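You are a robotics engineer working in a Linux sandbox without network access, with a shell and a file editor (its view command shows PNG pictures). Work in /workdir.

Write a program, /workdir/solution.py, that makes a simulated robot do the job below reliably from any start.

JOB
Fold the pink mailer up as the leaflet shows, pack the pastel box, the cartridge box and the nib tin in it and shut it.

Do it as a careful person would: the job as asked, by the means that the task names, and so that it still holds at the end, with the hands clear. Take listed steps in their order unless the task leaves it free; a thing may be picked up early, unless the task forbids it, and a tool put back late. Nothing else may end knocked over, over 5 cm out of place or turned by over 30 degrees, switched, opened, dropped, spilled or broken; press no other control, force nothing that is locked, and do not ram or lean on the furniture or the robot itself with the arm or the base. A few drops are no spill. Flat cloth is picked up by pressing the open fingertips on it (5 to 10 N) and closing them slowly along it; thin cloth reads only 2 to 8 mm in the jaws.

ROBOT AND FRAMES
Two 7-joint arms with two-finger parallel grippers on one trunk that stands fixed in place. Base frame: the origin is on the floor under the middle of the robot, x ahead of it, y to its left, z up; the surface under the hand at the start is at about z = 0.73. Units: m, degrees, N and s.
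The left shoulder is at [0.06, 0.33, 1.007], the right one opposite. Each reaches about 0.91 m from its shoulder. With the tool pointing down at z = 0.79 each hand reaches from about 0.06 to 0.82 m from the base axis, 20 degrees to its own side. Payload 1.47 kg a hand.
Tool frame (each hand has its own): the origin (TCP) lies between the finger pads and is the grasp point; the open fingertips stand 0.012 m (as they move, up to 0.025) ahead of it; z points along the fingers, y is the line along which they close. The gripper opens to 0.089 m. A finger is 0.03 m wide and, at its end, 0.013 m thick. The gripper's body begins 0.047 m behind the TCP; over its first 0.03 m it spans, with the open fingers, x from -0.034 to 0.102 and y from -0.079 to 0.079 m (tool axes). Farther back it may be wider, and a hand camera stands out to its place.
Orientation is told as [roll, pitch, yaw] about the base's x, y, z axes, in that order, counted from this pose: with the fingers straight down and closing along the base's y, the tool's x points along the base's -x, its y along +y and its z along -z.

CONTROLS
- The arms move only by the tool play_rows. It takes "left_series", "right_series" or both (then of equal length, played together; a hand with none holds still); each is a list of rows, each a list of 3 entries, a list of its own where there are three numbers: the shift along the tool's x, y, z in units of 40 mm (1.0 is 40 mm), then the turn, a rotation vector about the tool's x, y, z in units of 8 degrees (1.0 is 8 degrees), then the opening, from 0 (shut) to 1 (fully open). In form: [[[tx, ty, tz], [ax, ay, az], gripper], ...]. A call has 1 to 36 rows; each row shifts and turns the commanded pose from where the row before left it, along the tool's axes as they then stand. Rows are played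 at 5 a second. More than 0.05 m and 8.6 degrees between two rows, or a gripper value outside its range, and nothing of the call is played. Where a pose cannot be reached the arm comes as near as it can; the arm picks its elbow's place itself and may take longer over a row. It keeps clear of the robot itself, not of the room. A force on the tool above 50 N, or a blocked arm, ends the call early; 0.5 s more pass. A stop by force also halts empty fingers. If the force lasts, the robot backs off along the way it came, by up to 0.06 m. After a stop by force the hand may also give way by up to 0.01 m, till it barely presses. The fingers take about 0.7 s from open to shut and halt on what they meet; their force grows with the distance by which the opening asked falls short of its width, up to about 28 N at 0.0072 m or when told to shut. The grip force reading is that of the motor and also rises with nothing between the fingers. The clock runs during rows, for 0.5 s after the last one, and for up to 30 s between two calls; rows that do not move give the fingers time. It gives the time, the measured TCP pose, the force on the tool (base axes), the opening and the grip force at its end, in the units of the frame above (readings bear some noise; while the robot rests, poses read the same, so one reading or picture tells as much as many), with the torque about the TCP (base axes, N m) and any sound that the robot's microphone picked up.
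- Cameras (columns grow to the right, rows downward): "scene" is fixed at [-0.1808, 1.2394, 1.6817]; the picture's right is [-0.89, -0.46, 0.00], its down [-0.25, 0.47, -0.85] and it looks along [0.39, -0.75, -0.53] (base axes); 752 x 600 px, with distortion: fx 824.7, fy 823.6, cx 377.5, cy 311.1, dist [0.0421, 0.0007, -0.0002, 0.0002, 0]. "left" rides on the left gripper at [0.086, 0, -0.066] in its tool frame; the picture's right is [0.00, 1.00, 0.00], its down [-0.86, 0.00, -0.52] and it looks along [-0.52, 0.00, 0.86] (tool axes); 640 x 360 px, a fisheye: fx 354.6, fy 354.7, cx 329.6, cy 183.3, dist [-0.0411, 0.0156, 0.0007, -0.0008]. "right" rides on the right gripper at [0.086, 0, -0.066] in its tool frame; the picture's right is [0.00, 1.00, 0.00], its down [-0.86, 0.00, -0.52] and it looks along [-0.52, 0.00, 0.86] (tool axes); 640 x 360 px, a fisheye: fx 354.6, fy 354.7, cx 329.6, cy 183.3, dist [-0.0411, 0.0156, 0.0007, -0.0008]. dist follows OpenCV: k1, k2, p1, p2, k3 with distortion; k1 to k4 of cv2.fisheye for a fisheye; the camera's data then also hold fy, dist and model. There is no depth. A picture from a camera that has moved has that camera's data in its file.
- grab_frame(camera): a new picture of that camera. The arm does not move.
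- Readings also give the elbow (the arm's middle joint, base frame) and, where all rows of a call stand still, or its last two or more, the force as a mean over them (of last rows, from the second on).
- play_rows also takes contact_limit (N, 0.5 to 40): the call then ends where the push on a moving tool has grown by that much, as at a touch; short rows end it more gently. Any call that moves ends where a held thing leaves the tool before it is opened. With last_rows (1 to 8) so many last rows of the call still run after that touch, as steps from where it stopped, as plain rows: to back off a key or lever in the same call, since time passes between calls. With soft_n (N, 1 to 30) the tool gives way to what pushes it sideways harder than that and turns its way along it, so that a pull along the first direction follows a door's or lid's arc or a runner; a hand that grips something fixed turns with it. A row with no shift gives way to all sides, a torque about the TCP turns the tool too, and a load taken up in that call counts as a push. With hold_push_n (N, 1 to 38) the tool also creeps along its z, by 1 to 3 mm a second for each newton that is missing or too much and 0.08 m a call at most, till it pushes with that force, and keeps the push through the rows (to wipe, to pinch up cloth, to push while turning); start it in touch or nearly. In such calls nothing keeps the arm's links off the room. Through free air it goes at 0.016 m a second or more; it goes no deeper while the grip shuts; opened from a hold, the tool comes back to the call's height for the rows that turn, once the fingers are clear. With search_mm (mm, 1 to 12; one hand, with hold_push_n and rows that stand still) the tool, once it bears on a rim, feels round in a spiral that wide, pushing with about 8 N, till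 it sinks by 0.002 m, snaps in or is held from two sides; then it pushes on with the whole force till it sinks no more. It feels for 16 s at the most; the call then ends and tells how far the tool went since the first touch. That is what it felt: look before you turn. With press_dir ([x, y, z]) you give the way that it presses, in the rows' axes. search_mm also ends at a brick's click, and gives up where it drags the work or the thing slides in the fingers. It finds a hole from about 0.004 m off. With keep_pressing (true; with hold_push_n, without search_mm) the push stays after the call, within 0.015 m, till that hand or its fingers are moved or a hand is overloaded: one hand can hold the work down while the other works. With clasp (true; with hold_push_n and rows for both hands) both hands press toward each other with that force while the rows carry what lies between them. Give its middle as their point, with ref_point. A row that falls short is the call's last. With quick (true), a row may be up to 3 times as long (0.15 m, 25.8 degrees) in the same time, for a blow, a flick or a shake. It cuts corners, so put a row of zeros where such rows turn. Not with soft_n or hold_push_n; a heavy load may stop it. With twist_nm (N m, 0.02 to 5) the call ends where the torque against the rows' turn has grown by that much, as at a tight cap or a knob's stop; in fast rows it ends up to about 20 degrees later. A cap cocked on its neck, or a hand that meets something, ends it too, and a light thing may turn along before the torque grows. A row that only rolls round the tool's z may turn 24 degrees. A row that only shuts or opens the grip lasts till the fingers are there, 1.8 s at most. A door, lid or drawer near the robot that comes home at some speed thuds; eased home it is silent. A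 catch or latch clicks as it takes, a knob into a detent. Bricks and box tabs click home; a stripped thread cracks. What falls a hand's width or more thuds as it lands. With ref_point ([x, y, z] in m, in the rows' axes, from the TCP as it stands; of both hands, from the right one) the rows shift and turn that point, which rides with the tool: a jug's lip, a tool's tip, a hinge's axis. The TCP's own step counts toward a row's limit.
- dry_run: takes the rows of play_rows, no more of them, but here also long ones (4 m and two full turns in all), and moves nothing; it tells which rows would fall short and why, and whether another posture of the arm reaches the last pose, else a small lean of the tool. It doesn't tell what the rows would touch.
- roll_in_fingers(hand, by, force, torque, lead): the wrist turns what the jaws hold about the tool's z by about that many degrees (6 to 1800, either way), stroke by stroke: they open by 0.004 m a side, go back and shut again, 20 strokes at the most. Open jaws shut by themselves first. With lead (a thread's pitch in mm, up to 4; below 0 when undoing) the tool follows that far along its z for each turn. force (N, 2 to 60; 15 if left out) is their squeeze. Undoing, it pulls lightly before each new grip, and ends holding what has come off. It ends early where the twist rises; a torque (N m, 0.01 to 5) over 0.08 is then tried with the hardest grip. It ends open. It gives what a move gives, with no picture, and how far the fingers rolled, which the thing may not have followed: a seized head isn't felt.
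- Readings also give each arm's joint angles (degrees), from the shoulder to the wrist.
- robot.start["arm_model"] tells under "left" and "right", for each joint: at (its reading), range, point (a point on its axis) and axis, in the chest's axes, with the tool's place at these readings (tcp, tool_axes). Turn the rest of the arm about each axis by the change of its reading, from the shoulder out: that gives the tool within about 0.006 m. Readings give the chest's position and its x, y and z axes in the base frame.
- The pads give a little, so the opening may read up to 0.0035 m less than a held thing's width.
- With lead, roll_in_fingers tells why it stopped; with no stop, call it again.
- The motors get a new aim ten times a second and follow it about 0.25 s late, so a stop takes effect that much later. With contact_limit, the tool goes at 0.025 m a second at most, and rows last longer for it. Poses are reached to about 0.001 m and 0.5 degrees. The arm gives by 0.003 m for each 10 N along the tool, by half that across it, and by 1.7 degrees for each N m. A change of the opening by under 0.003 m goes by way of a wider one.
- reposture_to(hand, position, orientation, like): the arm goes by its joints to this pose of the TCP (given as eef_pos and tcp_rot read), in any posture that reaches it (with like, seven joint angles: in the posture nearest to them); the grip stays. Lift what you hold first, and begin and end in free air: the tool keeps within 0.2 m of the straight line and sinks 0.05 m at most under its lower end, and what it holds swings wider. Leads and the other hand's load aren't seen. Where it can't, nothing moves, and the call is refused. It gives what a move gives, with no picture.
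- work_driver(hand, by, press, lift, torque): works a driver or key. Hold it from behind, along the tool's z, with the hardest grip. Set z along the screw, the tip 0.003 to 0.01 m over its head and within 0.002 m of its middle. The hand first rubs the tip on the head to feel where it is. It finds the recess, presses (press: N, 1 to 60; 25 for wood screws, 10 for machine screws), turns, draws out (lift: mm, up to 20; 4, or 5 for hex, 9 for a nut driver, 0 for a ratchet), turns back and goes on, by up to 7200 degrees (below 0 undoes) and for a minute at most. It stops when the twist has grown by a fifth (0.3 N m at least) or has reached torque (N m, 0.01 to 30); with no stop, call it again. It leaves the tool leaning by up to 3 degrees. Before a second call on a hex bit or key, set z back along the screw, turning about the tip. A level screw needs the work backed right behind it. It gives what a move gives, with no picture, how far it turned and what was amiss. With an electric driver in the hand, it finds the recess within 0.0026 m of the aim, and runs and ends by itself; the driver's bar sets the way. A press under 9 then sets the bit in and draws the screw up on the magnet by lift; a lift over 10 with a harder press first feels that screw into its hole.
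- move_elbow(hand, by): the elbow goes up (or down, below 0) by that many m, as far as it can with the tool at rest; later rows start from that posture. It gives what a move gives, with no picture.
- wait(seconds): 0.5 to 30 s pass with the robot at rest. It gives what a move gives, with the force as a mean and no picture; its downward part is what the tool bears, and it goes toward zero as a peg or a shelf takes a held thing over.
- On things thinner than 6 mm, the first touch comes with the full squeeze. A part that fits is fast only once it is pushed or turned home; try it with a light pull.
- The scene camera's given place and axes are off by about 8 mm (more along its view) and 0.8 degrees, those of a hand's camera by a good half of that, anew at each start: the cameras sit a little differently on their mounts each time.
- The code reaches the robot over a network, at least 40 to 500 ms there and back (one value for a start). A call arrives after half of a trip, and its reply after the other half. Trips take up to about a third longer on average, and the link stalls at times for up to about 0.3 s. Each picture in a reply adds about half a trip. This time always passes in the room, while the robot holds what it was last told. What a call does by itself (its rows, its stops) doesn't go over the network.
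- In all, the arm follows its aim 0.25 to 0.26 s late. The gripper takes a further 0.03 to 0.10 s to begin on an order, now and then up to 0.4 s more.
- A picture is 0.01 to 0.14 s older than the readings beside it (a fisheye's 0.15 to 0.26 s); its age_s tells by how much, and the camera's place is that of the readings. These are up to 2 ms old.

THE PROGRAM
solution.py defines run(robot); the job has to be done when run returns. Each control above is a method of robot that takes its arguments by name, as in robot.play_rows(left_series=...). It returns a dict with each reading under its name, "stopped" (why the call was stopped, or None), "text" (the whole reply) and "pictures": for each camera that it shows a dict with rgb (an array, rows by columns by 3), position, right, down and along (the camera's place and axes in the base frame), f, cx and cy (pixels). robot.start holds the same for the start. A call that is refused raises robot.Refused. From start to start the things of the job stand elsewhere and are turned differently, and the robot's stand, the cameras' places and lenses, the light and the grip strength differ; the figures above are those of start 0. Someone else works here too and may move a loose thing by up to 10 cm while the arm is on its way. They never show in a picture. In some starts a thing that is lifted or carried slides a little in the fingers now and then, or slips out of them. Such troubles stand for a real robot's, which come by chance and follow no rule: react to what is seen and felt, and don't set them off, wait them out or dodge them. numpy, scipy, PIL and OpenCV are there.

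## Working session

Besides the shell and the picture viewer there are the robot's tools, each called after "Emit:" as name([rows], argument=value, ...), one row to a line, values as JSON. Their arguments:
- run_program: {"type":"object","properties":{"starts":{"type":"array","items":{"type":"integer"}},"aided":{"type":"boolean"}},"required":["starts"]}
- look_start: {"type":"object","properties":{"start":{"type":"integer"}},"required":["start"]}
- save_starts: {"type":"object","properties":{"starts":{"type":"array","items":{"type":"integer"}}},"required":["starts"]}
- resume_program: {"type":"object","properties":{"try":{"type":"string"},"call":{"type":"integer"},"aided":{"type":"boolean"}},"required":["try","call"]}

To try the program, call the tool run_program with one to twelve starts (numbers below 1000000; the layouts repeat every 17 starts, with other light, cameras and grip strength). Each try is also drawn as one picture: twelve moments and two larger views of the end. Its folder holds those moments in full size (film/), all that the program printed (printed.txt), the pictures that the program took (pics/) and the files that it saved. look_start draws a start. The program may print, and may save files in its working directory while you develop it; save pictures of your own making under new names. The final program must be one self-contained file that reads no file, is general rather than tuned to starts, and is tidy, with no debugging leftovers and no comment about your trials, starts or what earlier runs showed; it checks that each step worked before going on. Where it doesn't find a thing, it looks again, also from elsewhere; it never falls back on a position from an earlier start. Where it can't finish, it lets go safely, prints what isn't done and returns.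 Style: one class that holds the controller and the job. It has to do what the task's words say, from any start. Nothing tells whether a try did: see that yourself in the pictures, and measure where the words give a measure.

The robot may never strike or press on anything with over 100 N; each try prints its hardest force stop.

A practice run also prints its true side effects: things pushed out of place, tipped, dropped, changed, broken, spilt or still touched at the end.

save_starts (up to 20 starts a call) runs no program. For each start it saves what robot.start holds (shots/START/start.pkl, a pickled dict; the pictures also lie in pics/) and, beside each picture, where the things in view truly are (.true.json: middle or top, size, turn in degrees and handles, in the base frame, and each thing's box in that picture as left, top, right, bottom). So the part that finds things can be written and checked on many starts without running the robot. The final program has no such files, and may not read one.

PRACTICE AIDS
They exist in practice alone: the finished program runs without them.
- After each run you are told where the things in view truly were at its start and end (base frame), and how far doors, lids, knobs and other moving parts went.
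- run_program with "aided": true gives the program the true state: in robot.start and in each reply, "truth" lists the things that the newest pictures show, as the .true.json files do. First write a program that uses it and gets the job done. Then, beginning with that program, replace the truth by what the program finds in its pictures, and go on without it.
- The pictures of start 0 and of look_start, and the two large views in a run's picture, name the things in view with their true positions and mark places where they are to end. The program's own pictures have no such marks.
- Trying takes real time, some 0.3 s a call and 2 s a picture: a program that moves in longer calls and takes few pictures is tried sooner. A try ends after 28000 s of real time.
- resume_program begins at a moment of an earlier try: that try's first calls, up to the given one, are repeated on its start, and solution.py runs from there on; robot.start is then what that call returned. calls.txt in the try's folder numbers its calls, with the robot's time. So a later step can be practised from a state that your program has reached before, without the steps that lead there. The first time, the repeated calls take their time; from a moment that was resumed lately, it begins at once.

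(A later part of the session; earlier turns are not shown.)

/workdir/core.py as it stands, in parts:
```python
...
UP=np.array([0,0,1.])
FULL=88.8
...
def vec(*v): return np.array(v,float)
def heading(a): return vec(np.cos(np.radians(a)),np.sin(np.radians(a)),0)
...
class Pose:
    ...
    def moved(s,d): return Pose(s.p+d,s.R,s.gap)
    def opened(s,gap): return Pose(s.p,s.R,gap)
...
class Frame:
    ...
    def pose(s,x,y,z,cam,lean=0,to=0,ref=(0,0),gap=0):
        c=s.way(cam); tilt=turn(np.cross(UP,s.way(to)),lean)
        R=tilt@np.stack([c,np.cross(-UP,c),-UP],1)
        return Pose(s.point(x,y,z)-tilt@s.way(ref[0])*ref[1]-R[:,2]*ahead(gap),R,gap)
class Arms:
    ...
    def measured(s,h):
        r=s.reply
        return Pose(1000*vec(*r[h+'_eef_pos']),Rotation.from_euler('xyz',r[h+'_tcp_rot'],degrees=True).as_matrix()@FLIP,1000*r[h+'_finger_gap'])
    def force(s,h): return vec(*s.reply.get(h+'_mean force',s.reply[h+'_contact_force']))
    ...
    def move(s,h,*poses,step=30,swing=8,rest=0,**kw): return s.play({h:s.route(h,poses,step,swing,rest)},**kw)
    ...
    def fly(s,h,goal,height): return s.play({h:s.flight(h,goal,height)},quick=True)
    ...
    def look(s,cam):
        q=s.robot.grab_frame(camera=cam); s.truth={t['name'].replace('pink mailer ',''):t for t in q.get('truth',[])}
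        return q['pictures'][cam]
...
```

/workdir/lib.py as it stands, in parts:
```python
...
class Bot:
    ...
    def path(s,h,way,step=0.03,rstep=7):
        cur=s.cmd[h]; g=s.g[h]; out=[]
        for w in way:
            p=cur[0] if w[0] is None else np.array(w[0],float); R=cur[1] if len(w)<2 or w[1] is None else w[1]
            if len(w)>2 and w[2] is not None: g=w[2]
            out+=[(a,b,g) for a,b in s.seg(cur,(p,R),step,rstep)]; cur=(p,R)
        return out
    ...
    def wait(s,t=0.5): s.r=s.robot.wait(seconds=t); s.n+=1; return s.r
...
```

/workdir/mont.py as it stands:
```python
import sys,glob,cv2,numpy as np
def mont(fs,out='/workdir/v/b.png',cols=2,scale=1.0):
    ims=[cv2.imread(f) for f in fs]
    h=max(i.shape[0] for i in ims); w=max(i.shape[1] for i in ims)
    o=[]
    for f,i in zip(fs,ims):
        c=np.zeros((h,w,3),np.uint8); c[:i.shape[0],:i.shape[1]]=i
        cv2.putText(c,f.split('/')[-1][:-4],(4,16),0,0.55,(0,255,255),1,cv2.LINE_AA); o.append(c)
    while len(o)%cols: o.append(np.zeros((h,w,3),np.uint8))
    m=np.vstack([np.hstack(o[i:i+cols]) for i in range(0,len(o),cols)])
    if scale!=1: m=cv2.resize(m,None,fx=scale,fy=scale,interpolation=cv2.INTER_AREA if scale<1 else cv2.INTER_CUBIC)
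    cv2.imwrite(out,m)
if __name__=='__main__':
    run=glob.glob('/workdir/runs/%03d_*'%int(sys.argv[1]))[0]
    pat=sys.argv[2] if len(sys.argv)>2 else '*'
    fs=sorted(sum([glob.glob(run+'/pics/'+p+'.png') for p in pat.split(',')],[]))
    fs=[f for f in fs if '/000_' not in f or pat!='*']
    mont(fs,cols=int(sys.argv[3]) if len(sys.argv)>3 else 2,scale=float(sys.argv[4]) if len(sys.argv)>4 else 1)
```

Emit:
run_program(starts=[0], aided=true)

```text
start 0: the program ran to its end; ended at 26 s after 13 calls; force stops 0; side effects: post box right inner is still touched; picture: runs/034_start0/film.png
truly, at the start (base frame, m): pink mailer middle [0.336, -0.126, 0.731], turned -103.0 degrees; pastel box middle [0.499, 0.161, 0.739], turned -111.0 degrees; pink mailer inside top [0.34, -0.126, 0.733], turned -103.0 degrees; cartridge box middle [0.599, 0.105, 0.738], turned -114.0 degrees; nib tin middle [0.302, 0.188, 0.738], turned -58.0 degrees; pink mailer tuck flap middle [0.553, -0.175, 0.731], turned to -0.0 degrees (shut 90.0, open 0.0); pink mailer lid middle [0.484, -0.159, 0.731], turned to -0.0 degrees (shut 90.0, open 0.0); pink mailer right lid wing middle [0.463, -0.254, 0.731], turned to 0.0 degrees (shut 90.0, open 0.0); pink mailer left lid wing middle [0.506, -0.065, 0.731], turned to 0.0 degrees (shut 90.0, open 0.0); pink mailer back wall middle [0.411, -0.143, 0.731], turned to -0.0 degrees (shut 90.0, open 0.0); mailer leaflet middle [0.752, -0.064, 0.863], turned -92.0 degrees; pink mailer right back ear middle [0.386, -0.246, 0.731], turned to 0.0 degrees (shut 90.0, open 0.0); pink mailer left back ear middle [0.433, -0.039, 0.731], turned to 0.0 degrees (shut 90.0, open 0.0); teal art marker cap middle [0.42, 0.289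, 0.74], turned 82.0 degrees; yellow art marker cap middle [0.328, 0.286, 0.74], turned 102.0 degrees; pink mailer right outer wall middle [0.31, -0.239, 0.731], turned to -0.0 degrees (shut 90.0, open 0.0)
truly, at the end (base frame, m): pink mailer middle [0.348, -0.111, 0.732], turned -99.0 degrees; pastel box middle [0.499, 0.161, 0.739], turned -111.0 degrees; pink mailer inside top [0.352, -0.111, 0.733], turned -99.0 degrees; cartridge box middle [0.599, 0.105, 0.738], turned -114.0 degrees; nib tin middle [0.302, 0.188, 0.738], turned -58.0 degrees; pink mailer right inner wall middle [0.319, -0.285, 0.732], turned to -0.1 degrees (shut 90.0, open 0.0); pink mailer right wall top middle [0.324, -0.256, 0.732], turned to -0.1 degrees (shut 90.0, open 0.0); pink mailer right outer wall middle [0.329, -0.225, 0.732], turned to 0.0 degrees (shut 90.0, open 0.0); album spacer middle [0.327, -0.446, 0.747], turned -90.0 degrees; album spacer middle [0.282, -0.445, 0.747], turned -90.0 degrees; spacer rest middle [0.348, -0.445, 0.738], turned 0.0 degrees; album spacer middle [0.37, -0.445, 0.747], turned -90.0 degrees; pink mailer right back ear middle [0.405, -0.228, 0.732], turned to 0.0 degrees (shut 90.0, open 0.0); pink mailer right front ear middle [0.257, -0.203, 0.732], turned to 0.0 degrees (shut 90.0, open 0.0); album spacer middle [0.414, -0.445, 0.747], turned -90.0 degrees; pink mailer right lid wing middle [0.482, -0.231, 0.732], turned to 0.0 degrees (shut 90.0, open 0.0)
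truly, parts that move: pink mailer tuck flap turns from 90 (shut) to 0 (open) degrees: -0 at the start, -0 to -0 on the way, -0 at the end; pink mailer lid turns from 90 (shut) to 0 (open) degrees: -0 at the start, -0 to -0 on the way, -0 at the end; pink mailer right lid wing turns from 90 (shut) to 0 (open) degrees: 0 at the start, 0 to 0 on the way, 0 at the end; pink mailer left lid wing turns from 90 (shut) to 0 (open) degrees: 0 at the start, 0 to 0 on the way, 0 at the end; pink mailer back wall turns from 90 (shut) to 0 (open) degrees: -0 at the start, -0 to -0 on the way, -0 at the end; pink mailer right back ear turns from 90 (shut) to 0 (open) degrees: 0 at the start, 0 to 0 on the way, 0 at the end; pink mailer left back ear turns from 90 (shut) to 0 (open) degrees: 0 at the start, 0 to 0 on the way, 0 at the end; pink mailer right outer wall turns from 90 (shut) to 0 (open) degrees: -0 at the start, -0 to -0 on the way, 0 at the end
   at [ 336. -126.] -103.0 tilt 0 t=11 
   above tip [224.3  -1.    5.9] err [0. 0. 0.] gap 89.1/0 F [-0.3  0.4  4. ]
   low tip [225.7   3.1   3.3] err [-0.3  3.   2.5] gap 89.9/2 F [-2.3  1.9  6.4]
   in tip [209.8   0.5   1.8] err [2.9 0.5 1.2] gap 89.3/1 F [ 1.  -0.2  2. ]
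   grip tip [209.3   2.1   2.3] err [2.4 2.2 2.7] gap 84.3/4 F [ 3.3 -1.3  8.2]
   at [ 338.3 -121. ] -102.8 tilt 0 t=23 
  ! 24.7 stopped in row 4 (right hand): the held thing left the tool; the commanded pose is now the measured one
   moved tip [ 234.5 -116.     2.4] err [0. 0. 0.] gap 83.8/1 F [-0.8  1.6  3.4]
   at [ 347.9 -111. ] -99.1 tilt 0 t=25
```

```bash
cd /workdir; cut -c1-200 runs/034_start0/log.txt; python mont.py 34 '0[01][1-9]_right,010_right' 2 1
```

```text
l t=5.8 aim=[400.  300.  942.2] err=[-0.2 -0.2 -0.1] r=[ 0.2 -0.  -0.1] F=[ 0.   0.1 -0.7] gap=88.7 q=[4, -24, 2, 144, 0, 59, 95] 
r t=11.2 aim=[ 400.  -330.   942.2] err=[-0.1 -0.2  0.4] r=[-0.1  0.2  0.1] F=[-0.2 -0.3  0.1] gap=89.0 q=[-2, -24, 2, 144, 1, 60, 89] 
r t=14.5 aim=[ 285.2 -346.2  767.2] err=[-3.3  2.7  0.7] r=[ 0.   0.  -0.1] F=[0.3 0.  0.1] gap=89.0 q=[-5, -22, 3, 178, 3, 23, 98] 
r t=16.4 aim=[ 285.2 -346.2  748.2] err=[-0.7  1.9 -0.3] r=[-0.1 -0.4 -0.1] F=[0.5 0.2 4. ] gap=89.1 q=[-6, -14, 3, 178, 3, 15, 98] 
r t=17.9 aim=[ 285.2 -346.2  742.5] err=[ 2.9 -0.4  2.5] r=[-0.2 -0.6  0.4] F=[2.4 1.8 6.4] gap=89.9 q=[-6, -12, 3, 178, 2, 13, 97] 
r t=20.3 aim=[ 289.4 -327.7  742.5] err=[-0.1 -2.9  1.2] r=[0.1 0.1 0.1] F=[-0.4 -0.9  2. ] gap=89.3 q=[-4, -11, 5, 177, 4, 14, 100] 
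r t=22.6 aim=[ 289.4 -327.7  743.6] err=[ 1.6 -2.8  2.7] r=[0.2 0.1 0. ] F=[-2.  -2.9  8.2] gap=84.3 q=[-3, -11, 4, 177, 4, 15, 100] 
r t=24.7 aim=[ 314.2 -324.6  746.5] err=[0. 0. 0.] r=[0. 0. 0.] F=[1.6 0.8 3.4] gap=83.8 q=[-3, -7, 5, 172, 5, 16, 98] stopped in row 4 (right hand): the held thing left the tool; the commanded pose i
```

View /workdir/v/b.png

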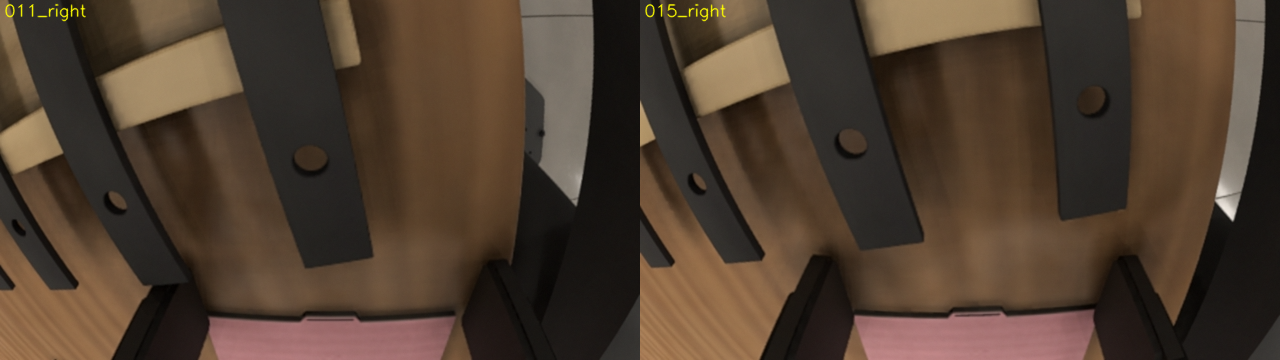

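```bash
cd /workdir; cat > solution.py <<'E'
import sys; sys.path.insert(0,'/workdir')
from core import *
def run(robot):
    s=Arms(robot); B=Frame(vec(0,0,730),0); h='left'
    M=s.locate()
    s.home('right',B.pose(400,-400,200,-90,gap=FULL)); s.home('left',B.pose(480,50,200,60,gap=FULL))
    def mir(M): return Frame(M.origin,M.yaw,-1)
    def wing(M,z,gap): return mir(M).pose(108,157,z,12.5,gap=gap)
    s.fly(h,wing(M,25,84),880); s.settle(h,wing(M,7,84)); s.sh(h,mir(M),'above')
    s.move(h,wing(M,0,84),step=3,rest=1); s.sh(h,mir(M),'low')
    for g in (76,72,68,64,60):
        s.move(h,wing(M,0,g),rest=2); s.sh(h,mir(M),'gap %d'%g)
        if s.reply[h+'_finger_force']>6: break
    M=s.locate(h)
    q=s.aim[h]; 
    M2=Frame(vec(430,-90,730),-90)
    def carry(M,M2,q):
        R=M2.A@M.A.T
        return Pose(M2.origin+R@(q.p-M.origin),R@q.R,q.gap)
    s.move(h,carry(M,M2,q),step=12,swing=3); s.sh(h,mir(M2),'moved'); s.locate(h)
    M3=Frame(vec(430,-90,730),-130)
    s.move(h,carry(M,M3,q),step=20,swing=6); s.sh(h,mir(M3),'moved'); s.locate(h)
    s.move(h,carry(M,M2,q),step=20,swing=6); s.sh(h,mir(M2),'moved'); s.locate(h)
E
```

```text
(no output)
```

Emit:
run_program(starts=[0], aided=true)

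```text
start 0: the program ran to its end; ended at 31 s after 16 calls; force stops 0; side effects: none; picture: runs/035_start0/film.png
truly, at the start (base frame, m): pink mailer middle [0.336, -0.126, 0.731], turned -103.0 degrees; pastel box middle [0.499, 0.161, 0.739], turned -111.0 degrees; pink mailer inside top [0.34, -0.126, 0.733], turned -103.0 degrees; cartridge box middle [0.599, 0.105, 0.738], turned -114.0 degrees; nib tin middle [0.302, 0.188, 0.738], turned -58.0 degrees; pink mailer tuck flap middle [0.553, -0.175, 0.731], turned to -0.0 degrees (shut 90.0, open 0.0); pink mailer lid middle [0.484, -0.159, 0.731], turned to -0.0 degrees (shut 90.0, open 0.0); pink mailer right lid wing middle [0.463, -0.254, 0.731], turned to 0.0 degrees (shut 90.0, open 0.0); pink mailer left lid wing middle [0.506, -0.065, 0.731], turned to 0.0 degrees (shut 90.0, open 0.0); pink mailer back wall middle [0.411, -0.143, 0.731], turned to -0.0 degrees (shut 90.0, open 0.0); mailer leaflet middle [0.752, -0.064, 0.863], turned -92.0 degrees; pink mailer right back ear middle [0.386, -0.246, 0.731], turned to 0.0 degrees (shut 90.0, open 0.0); pink mailer left back ear middle [0.433, -0.039, 0.731], turned to 0.0 degrees (shut 90.0, open 0.0); teal art marker cap middle [0.42, 0.289, 0.74], turned 82.0 degrees; yellow art marker cap middle [0.328, 0.286, 0.74], turned 102.0 degrees; pink mailer right outer wall middle [0.31, -0.239, 0.731], turned to -0.0 degrees (shut 90.0, open 0.0)
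truly, at the end (base frame, m): pink mailer middle [0.396, -0.128, 0.732], turned -118.0 degrees; pastel box middle [0.499, 0.161, 0.739], turned -111.0 degrees; pink mailer inside top [0.399, -0.13, 0.733], turned -118.0 degrees; cartridge box middle [0.599, 0.105, 0.738], turned -114.0 degrees; nib tin middle [0.302, 0.188, 0.738], turned -58.0 degrees; pink mailer left inner wall middle [0.479, 0.028, 0.732], turned to 0.0 degrees (shut 90.0, open 0.0); pink mailer left back ear middle [0.512, -0.07, 0.732], turned to 0.0 degrees (shut 90.0, open 0.0); pink mailer left wall top middle [0.465, 0.002, 0.732], turned to 0.0 degrees (shut 90.0, open 0.0); pink mailer left lid wing middle [0.575, -0.114, 0.732], turned to -0.0 degrees (shut 90.0, open 0.0); pink mailer left outer wall middle [0.45, -0.026, 0.732], turned to -0.0 degrees (shut 90.0, open 0.0); mailer leaflet middle [0.757, -0.066, 0.863], turned -91.0 degrees; album spacer middle [0.414, -0.445, 0.747], turned -90.0 degrees; album spacer middle [0.37, -0.445, 0.747], turned -90.0 degrees; pink mailer left front ear middle [0.379, 0.001, 0.732], turned to 0.0 degrees (shut 90.0, open 0.0); album spacer middle [0.326, -0.445, 0.747], turned -90.0 degrees; spacer rest middle [0.348, -0.445, 0.738], turned 0.0 degrees
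truly, parts that move: pink mailer tuck flap turns from 90 (shut) to 0 (open) degrees: -0 at the start, -0 to -0 on the way, 0 at the end; pink mailer lid turns from 90 (shut) to 0 (open) degrees: -0 at the start, -0 to -0 on the way, 0 at the end; pink mailer right lid wing turns from 90 (shut) to 0 (open) degrees: 0 at the start, 0 to 0 on the way, 0 at the end; pink mailer left lid wing turns from 90 (shut) to 0 (open) degrees: 0 at the start, 0 to 0.1 on the way, -0 at the end; pink mailer back wall turns from 90 (shut) to 0 (open) degrees: -0 at the start, -0 to -0 on the way, 0 at the end; pink mailer right back ear turns from 90 (shut) to 0 (open) degrees: 0 at the start, 0 to 0 on the way, 0 at the end; pink mailer left back ear turns from 90 (shut) to 0 (open) degrees: 0 at the start, 0 to 0 on the way, 0 at the end; pink mailer right outer wall turns from 90 (shut) to 0 (open) degrees: -0 at the start, -0 to -0 on the way, -0 at the end
   at [ 336.3 -125.9] -102.8 tilt 0 t=0 
   above tip [107.7 156.8   7.2] err [0. 0. 0.] gap 83.8/0 F [-0.1  0.4  0.1]
   low tip [108.4 156.9  -0. ] err [ 0.4 -0.1  0. ] gap 83.8/0 F [-0.5  0.1  0.4]
   gap 76 tip [108.  157.6   0. ] err [-0.   0.6  0.1] gap 75.9/0 F [-0.9  0.4  2. ]
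   gap 72 tip [108.1 157.9   0.3] err [0.1 0.9 0.3] gap 71.9/2 F [-0.6 -0.4  2.8]
   gap 68 tip [107.4 156.8   0.7] err [-0.6 -0.2 -0.3] gap 71.8/11 F [ 0.1  0.1 -0.1]
   at [ 336.  -126.6] -103.0 tilt 0 t=22 
  ! 24.8 stopped in row 6 (left hand): the held thing left the tool; the commanded pose is now the measured one
   moved tip [ 70.8 119.5   1.3] err [0. 0. 0.] gap 66.8/0 F [-0.3  0.6  0.7]
   at [ 369.8 -113. ] -99.0 tilt 0 t=25 
   moved tip [108.1 156.4   0. ] err [-1.4 -0.3 -0.1] gap 68.4/1 F [-0.3 -1.6  4.2]
   at [ 395.8 -127.9] -117.9 tilt 0 t=27 
   moved tip [106.6 154.4   0.5] err [-2.7 -2.5  0.5] gap 68.0/0 F [0.4 0.5 0.4]
   at [ 395.8 -128.1] -118.0 tilt 0 t=30
```

```bash
cd /workdir; cut -c1-110 runs/035_start0/calls.txt; cut -c1-200 runs/035_start0/log.txt | tail -5; cat > solution.py <<'E'
import sys; sys.path.insert(0,'/workdir')
from core import *
def run(robot):
    s=Arms(robot); B=Frame(vec(0,0,730),0); h='left'
    M=Frame(vec(336,-126.3,730),-103)
    def mir(M): return Frame(M.origin,M.yaw,-1)
    s.aim[h].gap=68
    s.move(h,s.aim[h],rest=4,hold_push_n=3); s.sh(h,mir(M),'pressed'); s.aim[h]=s.measured(h).opened(68)
    q=s.aim[h]
    def carry(M,M2,q):
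        R=M2.A@M.A.T
        return Pose(M2.origin+R@(q.p-M.origin),R@q.R,q.gap)
    for p,y in (((370,-90),-90),((340,-90),-60),((350,-90),-110),((370,-90),-90)):
        M2=Frame(vec(*p,730),y)
        s.move(h,carry(M,M2,q),step=8,swing=3,hold_push_n=3); s.sh(h,mir(M2),'moved'); s.locate(h)
E
```

```text
1 0.2 s grab_frame
2 5.6 s reposture_to
3 11.4 s reposture_to
4 14.3 s play_rows
5 16.1 s play_rows
6 17.8 s play_rows
7 19.3 s play_rows
8 20.7 s play_rows
9 22.2 s play_rows
10 22.6 s grab_frame
11 24.8 s play_rows
12 25.1 s grab_frame
13 27.4 s play_rows
14 27.7 s grab_frame
15 30.1 s play_rows
16 30.5 s grab_frame
l t=20.7 aim=[513.4 -55.3 748. ] err=[ 0.9 -0.1  0.3] r=[ 0.  -0.   0.2] F=[-0.5 -0.5  2.8] gap=71.9 q=[40, 41, 0, 97, 0, 43, 105] 
l t=22.2 aim=[513.4 -55.3 749.1] err=[-0.3 -0.6 -0.3] r=[ 0.  -0.   0.1] F=[ 0.1  0.1 -0.1] gap=71.8 q=[40, 41, 0, 97, 0, 43, 106] 
l t=24.8 aim=[549.4 -19.3 750.7] err=[0. 0. 0.] r=[0. 0. 0.] F=[ 0.6 -0.3  0.7] gap=66.8 q=[37, 41, -1, 95, 1, 44, 106] stopped in row 6 (left hand): the held thing left the tool; the commanded pose i
l t=27.4 aim=[ 620.4 -107.   749.1] err=[-1.1 -0.8 -0.1] r=[ 0.1  0.1 -0. ] F=[-1.4  0.8  4.2] gap=68.4 q=[36, 68, 5, 46, -5, 66, 78] 
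l t=30.1 aim=[586.8  19.4 749.1] err=[-2.5 -2.7  0.5] r=[-0.4 -0.2 -0.2] F=[0.5 0.4 0.4] gap=68.0 q=[33, 43, -3, 93, 3, 44, 106] 
```

Emit:
resume_program(try="035_start0", call=9, aided=true)

```text
start 0: the program ran to its end; ended at 41 s after 9 calls; force stops 0; side effects: none; picture: runs/036_start0/film.png
truly, at the start (base frame, m): pink mailer middle [0.336, -0.126, 0.731], turned -103.0 degrees; pastel box middle [0.499, 0.161, 0.739], turned -111.0 degrees; pink mailer inside top [0.34, -0.126, 0.733], turned -103.0 degrees; cartridge box middle [0.599, 0.105, 0.738], turned -114.0 degrees; nib tin middle [0.302, 0.188, 0.738], turned -58.0 degrees; pink mailer tuck flap middle [0.553, -0.175, 0.731], turned to -0.0 degrees (shut 90.0, open 0.0); pink mailer lid middle [0.484, -0.159, 0.731], turned to -0.0 degrees (shut 90.0, open 0.0); pink mailer right lid wing middle [0.463, -0.254, 0.731], turned to 0.0 degrees (shut 90.0, open 0.0); pink mailer left lid wing middle [0.506, -0.065, 0.731], turned to 0.0 degrees (shut 90.0, open 0.0); pink mailer back wall middle [0.411, -0.143, 0.731], turned to -0.0 degrees (shut 90.0, open 0.0); mailer leaflet middle [0.752, -0.064, 0.863], turned -92.0 degrees; pink mailer right back ear middle [0.386, -0.246, 0.731], turned to 0.0 degrees (shut 90.0, open 0.0); pink mailer left back ear middle [0.433, -0.039, 0.731], turned to 0.0 degrees (shut 90.0, open 0.0); teal art marker cap middle [0.42, 0.289, 0.74], turned 82.0 degrees; yellow art marker cap middle [0.328, 0.286, 0.74], turned 102.0 degrees; pink mailer right outer wall middle [0.31, -0.239, 0.731], turned to -0.0 degrees (shut 90.0, open 0.0)
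truly, at the end (base frame, m): pink mailer middle [0.34, -0.123, 0.732], turned -102.0 degrees; pastel box middle [0.499, 0.161, 0.739], turned -111.0 degrees; pink mailer inside top [0.343, -0.124, 0.733], turned -102.0 degrees; cartridge box middle [0.599, 0.105, 0.738], turned -114.0 degrees; nib tin middle [0.302, 0.188, 0.738], turned -58.0 degrees; pink mailer left lid wing middle [0.508, -0.059, 0.732], turned to -0.0 degrees (shut 90.0, open 0.0); pink mailer left back ear middle [0.434, -0.035, 0.732], turned to 0.0 degrees (shut 90.0, open 0.0); pink mailer left inner wall middle [0.375, 0.05, 0.732], turned to 0.0 degrees (shut 90.0, open 0.0); pink mailer left wall top middle [0.369, 0.02, 0.732], turned to -0.0 degrees (shut 90.0, open 0.0); pink mailer left outer wall middle [0.363, -0.01, 0.732], turned to 0.0 degrees (shut 90.0, open 0.0); pink mailer lid middle [0.488, -0.154, 0.732], turned to 0.0 degrees (shut 90.0, open 0.0); pink mailer tuck flap middle [0.558, -0.169, 0.732], turned to 0.0 degrees (shut 90.0, open 0.0); pink mailer back wall middle [0.415, -0.139, 0.732], turned to 0.0 degrees (shut 90.0, open 0.0); album spacer middle [0.414, -0.445, 0.747], turned -90.0 degrees; album spacer middle [0.37, -0.445, 0.747], turned -90.0 degrees; album spacer middle [0.326, -0.445, 0.747], turned -90.0 degrees
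truly, parts that move: pink mailer tuck flap turns from 90 (shut) to 0 (open) degrees: -0 at the start, -0 to -0 on the way, 0 at the end; pink mailer lid turns from 90 (shut) to 0 (open) degrees: -0 at the start, -0 to -0 on the way, 0 at the end; pink mailer right lid wing turns from 90 (shut) to 0 (open) degrees: 0 at the start, 0 to 0 on the way, 0 at the end; pink mailer left lid wing turns from 90 (shut) to 0 (open) degrees: 0 at the start, 0 to 0.1 on the way, -0 at the end; pink mailer back wall turns from 90 (shut) to 0 (open) degrees: -0 at the start, -0 to -0 on the way, 0 at the end; pink mailer right back ear turns from 90 (shut) to 0 (open) degrees: 0 at the start, 0 to 0 on the way, 0 at the end; pink mailer left back ear turns from 90 (shut) to 0 (open) degrees: 0 at the start, 0 to 0 on the way, 0 at the end; pink mailer right outer wall turns from 90 (shut) to 0 (open) degrees: -0 at the start, -0 to -0 on the way, -0 at the end
   pressed tip [108.8 157.6   0.4] err [0.1 0.4 0. ] gap 71.0/9 F [ 0.7 -1.6  2.6]
  ! 26.4 stopped in row 5 (left hand): the held thing left the tool; the commanded pose is now the measured one
   moved tip [ 57.  148.3   0.4] err [0. 0. 0.] gap 68.8/0 F [-1.3 -0.7  1. ]
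   at [ 340.8 -122.7] -100.6 tilt 0 t=26 
   moved tip [108.9 157.9   1.2] err [0.1 0.5 1.4] gap 68.8/0 F [-1.1 -0.4  3.3]
   at [ 333.3 -112.9] -93.4 tilt 0 t=32 
   moved tip [108.4 158.3   0.1] err [-0.5  0.7  0.4] gap 68.3/1 F [ 1.1 -1.6  2.3]
   at [ 339.4 -123. ] -101.8 tilt 0 t=37 
   moved tip [108.  157.4   0.1] err [-0.7 -0.2  0.4] gap 68.3/0 F [-2.2 -0.2  3.4]
   at [ 339.4 -123. ] -101.8 tilt 0 t=40
```

```bash
cd /workdir; cat > push.py <<'E'
from core import *
HALF=[(85,-104),(85,-102),(106,-100.5),(130,-85),(130,-51),(143,-50),(150,-46.5),(203.5,-43),(203.5,43),(150,46.5),(143,50),(130,51),(130,85),(106,100.5),(85,103),(77.3,107),(92,110),(107,124),(123.5,148),(123.5,177),(77.3,192),(73,198.5),(73,228),(67,242),(53,248)]
OUT=np.array(HALF+[(-x,y) for x,y in HALF[::-1]])
PINS=[(141,61,225,55),(141,-61,135,55),(109,111,185,60),(84,201,216,45),(185,55,266,10),(185,-55,94,10),(45,-115,90,10),(25,259,270,10)]
COM=vec(0,40); C=115
def acts():
    A=[]
    for x,y,a,w in PINS:
        for m in (1,-1):
            for d in np.linspace(a-w,a+w,2*int(w//10)+1):
                f=heading(d)[:2]*(m,1); r=vec(m*x,y)-COM
                A.append((m*x,y,*(heading(a)[:2]*(m,1)),*f,(r[0]*f[1]-r[1]*f[0])/C**2))
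    return np.array(A)
def rot(a,v): c,s=np.cos(a),np.sin(a); return np.stack([c*v[...,0]-s*v[...,1],s*v[...,0]+c*v[...,1]],-1)
def after(st,a,L):
    th=a[...,6]*L; d=rot(st[...,2]+th/2,a[...,4:6])*(L*np.sinc(th/2/np.pi))[...,None]
    o=st[...,:2]+rot(st[...,2],COM)+d-rot(st[...,2]+th,COM)
    return np.concatenate([o,(st[...,2]+th)[...,None]],-1)
if __name__=='__main__':
    import cv2
    im=np.zeros((800,900),np.uint8); cv2.fillPoly(im,[np.int32((OUT+(225,120))*2)],1)
    y,x=np.nonzero(im); P=np.c_[x,y]/2-(225,120); c=P.mean(0); r=np.linalg.norm(P-c,axis=1); print(c,r.mean(),np.sqrt((r**2).mean()))
E
python push.py; cat > solution.py <<'E'
import sys; sys.path.insert(0,'/workdir')
from push import *
def run(robot):
    s=Arms(robot); B=Frame(vec(0,0,730),0)
    M=s.locate()
    s.home('left',B.pose(400,300,200,90,gap=FULL)); s.home('right',B.pose(400,-330,200,-90,gap=FULL))
    A=acts(); goal=vec(318,-80,-np.pi/2); h='right'
    for it in range(3):
        st=vec(*M.origin[:2],np.radians(M.yaw))
        L=np.arange(6,100,3.)
        S=after(st,A[:,None],L[None]); e=np.hypot(np.linalg.norm(S[...,:2]-goal[:2],axis=-1),150*(S[...,2]-goal[2]))
        p=st[:2]+rot(st[2],A[:,:2]-12*A[:,2:4]); e[(p[:,0]<262)|(p[:,1]<-300)|(p[:,1]>0)|(p[:,0]>570)]=1e9
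        i,j=np.unravel_index(e.argmin(),e.shape); a=A[i]
        now=np.hypot(np.linalg.norm(st[:2]-goal[:2]),150*(st[2]-goal[2]))
        print(a.round(3),L[j],'predict',S[i,j,:2],np.degrees(S[i,j,2]),e.min(),now)
        if e.min()>now-5: break
        def at(p,z): return B.pose(*p,z,-90)
        s.fly(h,at(p[i],30),830); s.settle(h,at(p[i],8),step=8)
        path=[at(p[i],0)]+[at(q[:2]+rot(q[2],a[:2]),0) for q in (after(st,a,np.array(l)) for l in np.linspace(0,L[j],6))]
        s.move(h,*path,step=8); s.sh(h,B,'end'); s.move(h,s.aim[h].moved(vec(*rot(S[i,j,2],-5*a[2:4]),20)),s.aim[h].moved(200*UP))
        M=s.locate(h)
    s.fly(h,B.pose(400,-330,200,-90,gap=FULL),930); s.locate()
E
```

```text
[ 0.  49.6] 120.17514069457879 128.8568064845248
```

Emit:
run_program(starts=[0], aided=true)

```text
start 0: the program ran to its end; ended at 46 s after 20 calls; force stops 0; side effects: none; picture: runs/037_start0/film.png
truly, at the start (base frame, m): pink mailer middle [0.336, -0.126, 0.731], turned -103.0 degrees; pastel box middle [0.499, 0.161, 0.739], turned -111.0 degrees; pink mailer inside top [0.34, -0.126, 0.733], turned -103.0 degrees; cartridge box middle [0.599, 0.105, 0.738], turned -114.0 degrees; nib tin middle [0.302, 0.188, 0.738], turned -58.0 degrees; pink mailer tuck flap middle [0.553, -0.175, 0.731], turned to -0.0 degrees (shut 90.0, open 0.0); pink mailer lid middle [0.484, -0.159, 0.731], turned to -0.0 degrees (shut 90.0, open 0.0); pink mailer right lid wing middle [0.463, -0.254, 0.731], turned to 0.0 degrees (shut 90.0, open 0.0); pink mailer left lid wing middle [0.506, -0.065, 0.731], turned to 0.0 degrees (shut 90.0, open 0.0); pink mailer back wall middle [0.411, -0.143, 0.731], turned to -0.0 degrees (shut 90.0, open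 0.0); mailer leaflet middle [0.752, -0.064, 0.863], turned -92.0 degrees; pink mailer right back ear middle [0.386, -0.246, 0.731], turned to 0.0 degrees (shut 90.0, open 0.0); pink mailer left back ear middle [0.433, -0.039, 0.731], turned to 0.0 degrees (shut 90.0, open 0.0); teal art marker cap middle [0.42, 0.289, 0.74], turned 82.0 degrees; yellow art marker cap middle [0.328, 0.286, 0.74], turned 102.0 degrees; pink mailer right outer wall middle [0.31, -0.239, 0.731], turned to -0.0 degrees (shut 90.0, open 0.0)
truly, at the end (base frame, m): pink mailer middle [0.313, -0.081, 0.732], turned -96.0 degrees; pastel box middle [0.499, 0.161, 0.739], turned -111.0 degrees; pink mailer inside top [0.317, -0.082, 0.733], turned -96.0 degrees; cartridge box middle [0.599, 0.105, 0.738], turned -114.0 degrees; nib tin middle [0.302, 0.188, 0.738], turned -58.0 degrees; teal art marker cap middle [0.42, 0.289, 0.74], turned 82.0 degrees; orange art marker cap middle [0.436, 0.341, 0.74], turned 89.0 degrees; yellow art marker cap middle [0.328, 0.286, 0.74], turned 102.0 degrees; purple art marker cap middle [0.43, 0.392, 0.74], turned 98.0 degrees; album spacer middle [0.414, -0.445, 0.747], turned -90.0 degrees; blue art marker cap middle [0.307, 0.336, 0.74], turned 102.0 degrees; album spacer middle [0.37, -0.445, 0.747], turned -90.0 degrees; album spacer middle [0.326, -0.445, 0.747], turned -90.0 degrees; red art marker cap middle [0.317, 0.397, 0.74], turned 87.0 degrees; spacer rest middle [0.348, -0.445, 0.738], turned 0.0 degrees; pink mailer right inner wall middle [0.294, -0.257, 0.732], turned to -0.0 degrees (shut 90.0, open 0.0)
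truly, parts that move: pink mailer tuck flap turns from 90 (shut) to 0 (open) degrees: -0 at the start, -0 to 0.2 on the way, 0.2 at the end; pink mailer lid turns from 90 (shut) to 0 (open) degrees: -0 at the start, -0 to -0 on the way, -0 at the end; pink mailer right lid wing turns from 90 (shut) to 0 (open) degrees: 0 at the start, 0 to 0.1 on the way, 0.1 at the end; pink mailer left lid wing turns from 90 (shut) to 0 (open) degrees: 0 at the start, 0 to 0.1 on the way, 0.1 at the end; pink mailer back wall turns from 90 (shut) to 0 (open) degrees: -0 at the start, -0 to -0 on the way, -0 at the end; pink mailer right back ear turns from 90 (shut) to 0 (open) degrees: 0 at the start, 0 to 0.1 on the way, 0.1 at the end; pink mailer left back ear turns from 90 (shut) to 0 (open) degrees: 0 at the start, 0 to 0 on the way, 0 at the end; pink mailer right outer wall turns from 90 (shut) to 0 (open) degrees: -0 at the start, -0 to -0 on the way, 0 at the end
   at [ 336.3 -125.9] -102.8 tilt 0 t=0 
[109.  111.   -1.   -0.1  -1.   -0.3   0. ] 60.0 predict [327.6 -73.7] -92.3124478723427 13.00360731021536 59.69483956211224
   end tip [ 434.2 -189.2    2.9] err [ 0.1 -2.1  2.9] gap 0.0/22 F [-0.6 -1.2  2.2]
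   at [ 339.9 -104.9] -101.0 tilt 0 t=22 
[ 84.  201.   -0.8  -0.6  -0.8  -0.6   0. ] 36.0 predict [320.6 -82.9] -88.42971738140456 5.674282808892652 44.01562993889001
   end tip [ 525.  -161.7    2.9] err [ 1.1 -0.3  2.9] gap 0.0/22 F [-1.3 -2.1  4.9]
   at [337.2 -82. ] -97.8 tilt 0 t=32 
[-84.  201.    0.8  -0.6   0.2  -1.    0. ] 21.0 predict [315.9 -87.1] -92.57064480284527 9.986493801991994 28.150713248551547
   end tip [523.1 -12.1   2.4] err [2.5 0.2 2.4] gap 0.0/23 F [ 1.9 -0.4  5.1]
   at [313. -81.] -96.0 tilt 0 t=42 
   at [313. -81.] -96.0 tilt 0 t=46
```

```bash
cd /workdir; cut -c1-200 runs/037_start0/log.txt | sed -n 3,12p; cut -c1-60 runs/037_start0/calls.txt | head -8;  cat > solution.py <<'E'
import sys; sys.path.insert(0,'/workdir')
from push import *
def run(robot):
    s=Arms(robot); B=Frame(vec(0,0,730),0); h='right'
    M=Frame(vec(336.3,-125.9,730),-102.8); s.aim[h].gap=0
    s.sh(h,M,'start'); s.look(h)
    q=s.aim[h]; q=q.moved(-UP*(q.tip[2]-730))
    s.move(h,q,step=8); s.sh(h,M,'down'); s.look(h)
    for i in range(3):
        q=q.moved(M.way(195)*16); s.move(h,q,step=8); s.sh(h,M,'push'); s.look(h)
E
```

```text
r t=14.0 aim=[ 418.8 -268.6  784.4] err=[-2.8  2.8 -4.1] r=[ 0.1  0.2 -0.1] F=[ 0.1  0.9 -0.8] gap=0.0 q=[2, 2, 8, 151, 0, 27, 100] 
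r t=15.5 aim=[ 418.8 -268.6  762.4] err=[-0.4  1.3 -1.3] r=[ 0.1  0.1 -0.1] F=[-0.5  0.4  0.9] gap=0.0 q=[2, 6, 8, 151, -2, 23, 101] 
r t=19.0 aim=[ 434.1 -187.1  754.4] err=[ 0.1 -2.1  2.9] r=[ 0.   0.1 -0.1] F=[-0.6 -1.2  2.2] gap=0.0 q=[10, 12, 10, 144, -5, 25, 114] 
r t=21.5 aim=[ 434.1 -187.1  954.4] err=[ 1.4 -0.4 -0.2] r=[ 0.1  0.1 -0.1] F=[-0.1 -0.6 -0.2] gap=0.0 q=[9, -12, 11, 132, 3, 60, 108] 
r t=24.6 aim=[ 526.2 -236.7  784.4] err=[ 0.6 -0.9 -0.1] r=[ 0.  -0.1  0.1] F=[ 0.  -0.4 -0.6] gap=0.0 q=[5, 18, 6, 127, -3, 34, 103] 
r t=26.0 aim=[ 526.2 -236.7  762.4] err=[ 0.7 -1.2  0.1] r=[ 0.  -0.1  0.1] F=[ 1.  -0.1  0. ] gap=0.0 q=[6, 21, 5, 127, -4, 31, 104] 
r t=29.9 aim=[ 523.8 -161.4  754.4] err=[ 1.1 -0.3  2.9] r=[ 0.  -0.2  0.1] F=[-1.3 -2.1  4.9] gap=0.0 q=[14, 25, 6, 123, -5, 32, 113] 
r t=32.4 aim=[ 523.8 -161.4  954.4] err=[ 1.9  0.3 -0.4] r=[-0.1  0.1  0.1] F=[0.4 0.4 0.4] gap=0.0 q=[13, 6, 7, 112, -1, 62, 110] 
r t=35.5 aim=[556.1 -17.5 784.4] err=[-0.6 -2.   2.5] r=[-0.1  0.1  0.1] F=[ 0.1 -1.1  0.2] gap=0.0 q=[24, 35, 9, 100, -7, 46, 127] 
r t=37.0 aim=[556.1 -17.5 762.4] err=[-0.2 -0.5  2.5] r=[-0.1 -0.   0.1] F=[ 0.1  1.1 -0.2] gap=0.0 q=[24, 38, 10, 99, -9, 44, 128] 
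1 0.2 s grab_frame
2 6.3 s reposture_to
3 11.7 s reposture_to
4 14.0 s play_rows
5 15.5 s play_rows
6 19.0 s play_rows
7 21.5 s play_rows
8 21.9 s grab_frame
```

Emit:
resume_program(try="037_start0", call=5, aided=true)

```text
start 0: the program ran to its end; ended at 23 s after 9 calls; force stops 0; side effects: post box right back ear is still touched; picture: runs/038_start0/film.png
truly, at the start (base frame, m): pink mailer middle [0.336, -0.126, 0.731], turned -103.0 degrees; pastel box middle [0.499, 0.161, 0.739], turned -111.0 degrees; pink mailer inside top [0.34, -0.126, 0.733], turned -103.0 degrees; cartridge box middle [0.599, 0.105, 0.738], turned -114.0 degrees; nib tin middle [0.302, 0.188, 0.738], turned -58.0 degrees; pink mailer tuck flap middle [0.553, -0.175, 0.731], turned to -0.0 degrees (shut 90.0, open 0.0); pink mailer lid middle [0.484, -0.159, 0.731], turned to -0.0 degrees (shut 90.0, open 0.0); pink mailer right lid wing middle [0.463, -0.254, 0.731], turned to 0.0 degrees (shut 90.0, open 0.0); pink mailer left lid wing middle [0.506, -0.065, 0.731], turned to 0.0 degrees (shut 90.0, open 0.0); pink mailer back wall middle [0.411, -0.143, 0.731], turned to -0.0 degrees (shut 90.0, open 0.0); mailer leaflet middle [0.752, -0.064, 0.863], turned -92.0 degrees; pink mailer right back ear middle [0.386, -0.246, 0.731], turned to 0.0 degrees (shut 90.0, open 0.0); pink mailer left back ear middle [0.433, -0.039, 0.731], turned to 0.0 degrees (shut 90.0, open 0.0); teal art marker cap middle [0.42, 0.289, 0.74], turned 82.0 degrees; yellow art marker cap middle [0.328, 0.286, 0.74], turned 102.0 degrees; pink mailer right outer wall middle [0.31, -0.239, 0.731], turned to -0.0 degrees (shut 90.0, open 0.0)
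truly, at the end (base frame, m): pink mailer middle [0.335, -0.099, 0.732], turned -102.0 degrees; pastel box middle [0.499, 0.161, 0.739], turned -111.0 degrees; pink mailer inside top [0.339, -0.1, 0.733], turned -102.0 degrees; cartridge box middle [0.599, 0.105, 0.738], turned -114.0 degrees; nib tin middle [0.302, 0.188, 0.738], turned -58.0 degrees; pink mailer right back ear middle [0.387, -0.218, 0.731], turned to 0.0 degrees (shut 90.0, open 0.0); pink mailer right lid wing middle [0.464, -0.225, 0.732], turned to 0.1 degrees (shut 90.0, open 0.0); pink mailer right outer wall middle [0.311, -0.212, 0.732], turned to 0.0 degrees (shut 90.0, open 0.0); pink mailer back wall middle [0.41, -0.115, 0.732], turned to -0.0 degrees (shut 90.0, open 0.0); pink mailer lid middle [0.484, -0.13, 0.732], turned to 0.1 degrees (shut 90.0, open 0.0); pink mailer right wall top middle [0.305, -0.243, 0.732], turned to -0.0 degrees (shut 90.0, open 0.0); pink mailer right inner wall middle [0.299, -0.272, 0.732], turned to -0.0 degrees (shut 90.0, open 0.0); pink mailer tuck flap middle [0.553, -0.145, 0.732], turned to -0.0 degrees (shut 90.0, open 0.0); pink mailer right front ear middle [0.24, -0.187, 0.732], turned to 0.0 degrees (shut 90.0, open 0.0); teal art marker cap middle [0.42, 0.289, 0.74], turned 82.0 degrees; pink mailer left lid wing middle [0.504, -0.036, 0.732], turned to 0.0 degrees (shut 90.0, open 0.0)
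truly, parts that move: pink mailer tuck flap turns from 90 (shut) to 0 (open) degrees: -0 at the start, -0 to -0 on the way, -0 at the end; pink mailer lid turns from 90 (shut) to 0 (open) degrees: -0 at the start, -0 to 0.1 on the way, 0.1 at the end; pink mailer right lid wing turns from 90 (shut) to 0 (open) degrees: 0 at the start, 0 to 0.1 on the way, 0.1 at the end; pink mailer left lid wing turns from 90 (shut) to 0 (open) degrees: 0 at the start, 0 to 0 on the way, 0 at the end; pink mailer back wall turns from 90 (shut) to 0 (open) degrees: -0 at the start, -0.1 to -0 on the way, -0 at the end; pink mailer right back ear turns from 90 (shut) to 0 (open) degrees: 0 at the start, 0 to 0 on the way, 0 at the end; pink mailer left back ear turns from 90 (shut) to 0 (open) degrees: 0 at the start, 0 to 0 on the way, 0 at the end; pink mailer right outer wall turns from 90 (shut) to 0 (open) degrees: -0 at the start, -0 to -0 on the way, 0 at the end
   start tip [119.5 111.3   6.4] err [0. 0. 0.] gap 0.1/23 F [-0.5 -0.6 -0.9]
   down tip [120.6 112.3   0.6] err [1.1 1.  0.6] gap 0.1/23 F [-0.7  0.5 -0.6]
   push tip [104.  108.8   2.3] err [-0.1  1.6  2.3] gap 0.1/23 F [ 2.  -0.3  4.6]
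   push tip [ 89.4 104.7   2.6] err [0.7 1.6 2.6] gap 0.1/23 F [2.2 0.1 4.1]
   push tip [74.6 98.5  2.7] err [ 1.4 -0.5  2.7] gap 0.1/22 F [ 2.1 -0.6  3.2]
```

```bash
cd /workdir; python mont.py 38 '*_right' 3 0.66
```

```text
(no output)
```

View /workdir/v/b.png

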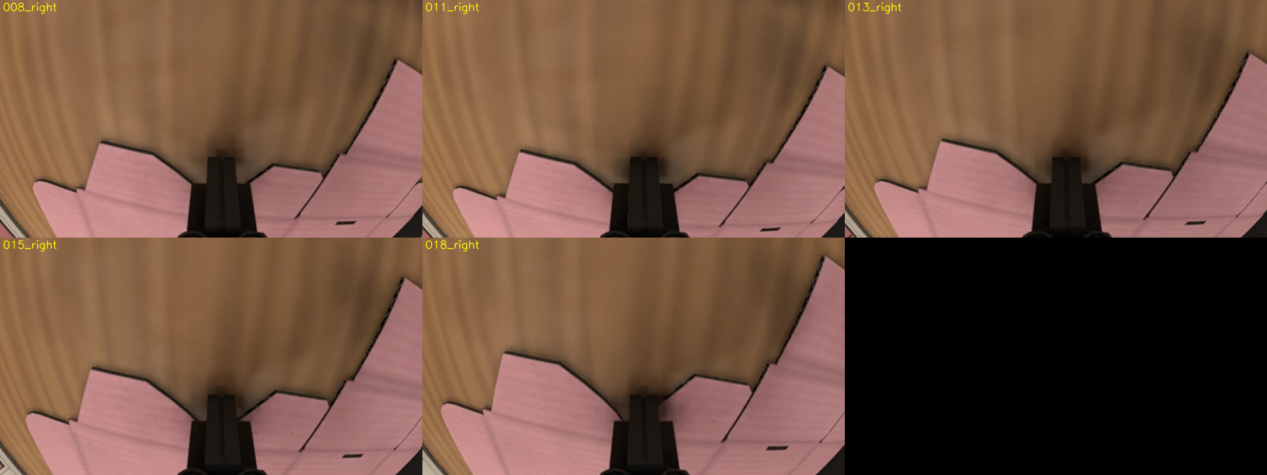

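```bash
cd /workdir; sed -i 's/COM=vec(0,40); C=115/COM=vec(0,49); C=122/' push.py; cat > solution.py <<'E'
import sys; sys.path.insert(0,'/workdir')
from push import *
def run(robot):
    s=Arms(robot); B=Frame(vec(0,0,730),0)
    M=s.locate()
    s.home('left',B.pose(400,300,200,90,gap=FULL)); s.home('right',B.pose(400,-330,200,-90,gap=FULL))
    A=acts(); goal=vec(318,-80,-np.pi/2); h='right'
    for it in range(3):
        st=vec(*M.origin[:2],np.radians(M.yaw))
        L=np.arange(6,100,3.)
        S=after(st,A[:,None],L[None]); e=np.hypot(np.linalg.norm(S[...,:2]-goal[:2],axis=-1),150*(S[...,2]-goal[2]))
        p=st[:2]+rot(st[2],A[:,:2]-14*A[:,2:4]); e[(p[:,0]<262)|(p[:,1]<-300)|(p[:,1]>20)|(p[:,0]>570)]=1e9
        i,j=np.unravel_index(e.argmin(),e.shape); a=A[i]
        now=np.hypot(np.linalg.norm(st[:2]-goal[:2]),150*(st[2]-goal[2]))
        print(a.round(3),L[j],'predict',S[i,j,:2],np.degrees(S[i,j,2]),e.min(),now)
        if e.min()>now-4: break
        def at(p,z): return B.pose(*p,z,-90)
        s.fly(h,at(p[i],25),830); s.move(h,at(p[i],-3),step=8); s.sh(h,B,'down')
        path=[at(q[:2]+rot(q[2],a[:2]),-3) for q in (after(st,a,np.array(l)) for l in np.linspace(0,L[j],6))]
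        s.move(h,*path,step=8); s.sh(h,B,'end'); s.move(h,s.aim[h].moved(vec(*rot(S[i,j,2],-5*a[2:4]),20)),s.aim[h].moved(200*UP))
        M=s.locate(h)
    s.fly(h,M.pose(0,0,20,0),830)
    for z in (2,-1,-4,-7,-10):
        s.move(h,M.pose(0,0,z,0),step=4,rest=1); s.sh(h,M,'z %d'%z)
        if s.force(h)[2]>30: break
    s.move('left',s.aim['left'].moved(20*UP)); s.sh(h,M,'idle'); s.reply=robot.wait(seconds=3); s.sh(h,M,'idle')
    s.move(h,M.pose(0,0,30,0)); s.sh(h,M,'up')
    s.fly(h,B.pose(400,-330,200,-90,gap=FULL),930); s.locate()
E
```

```text
(no output)
```

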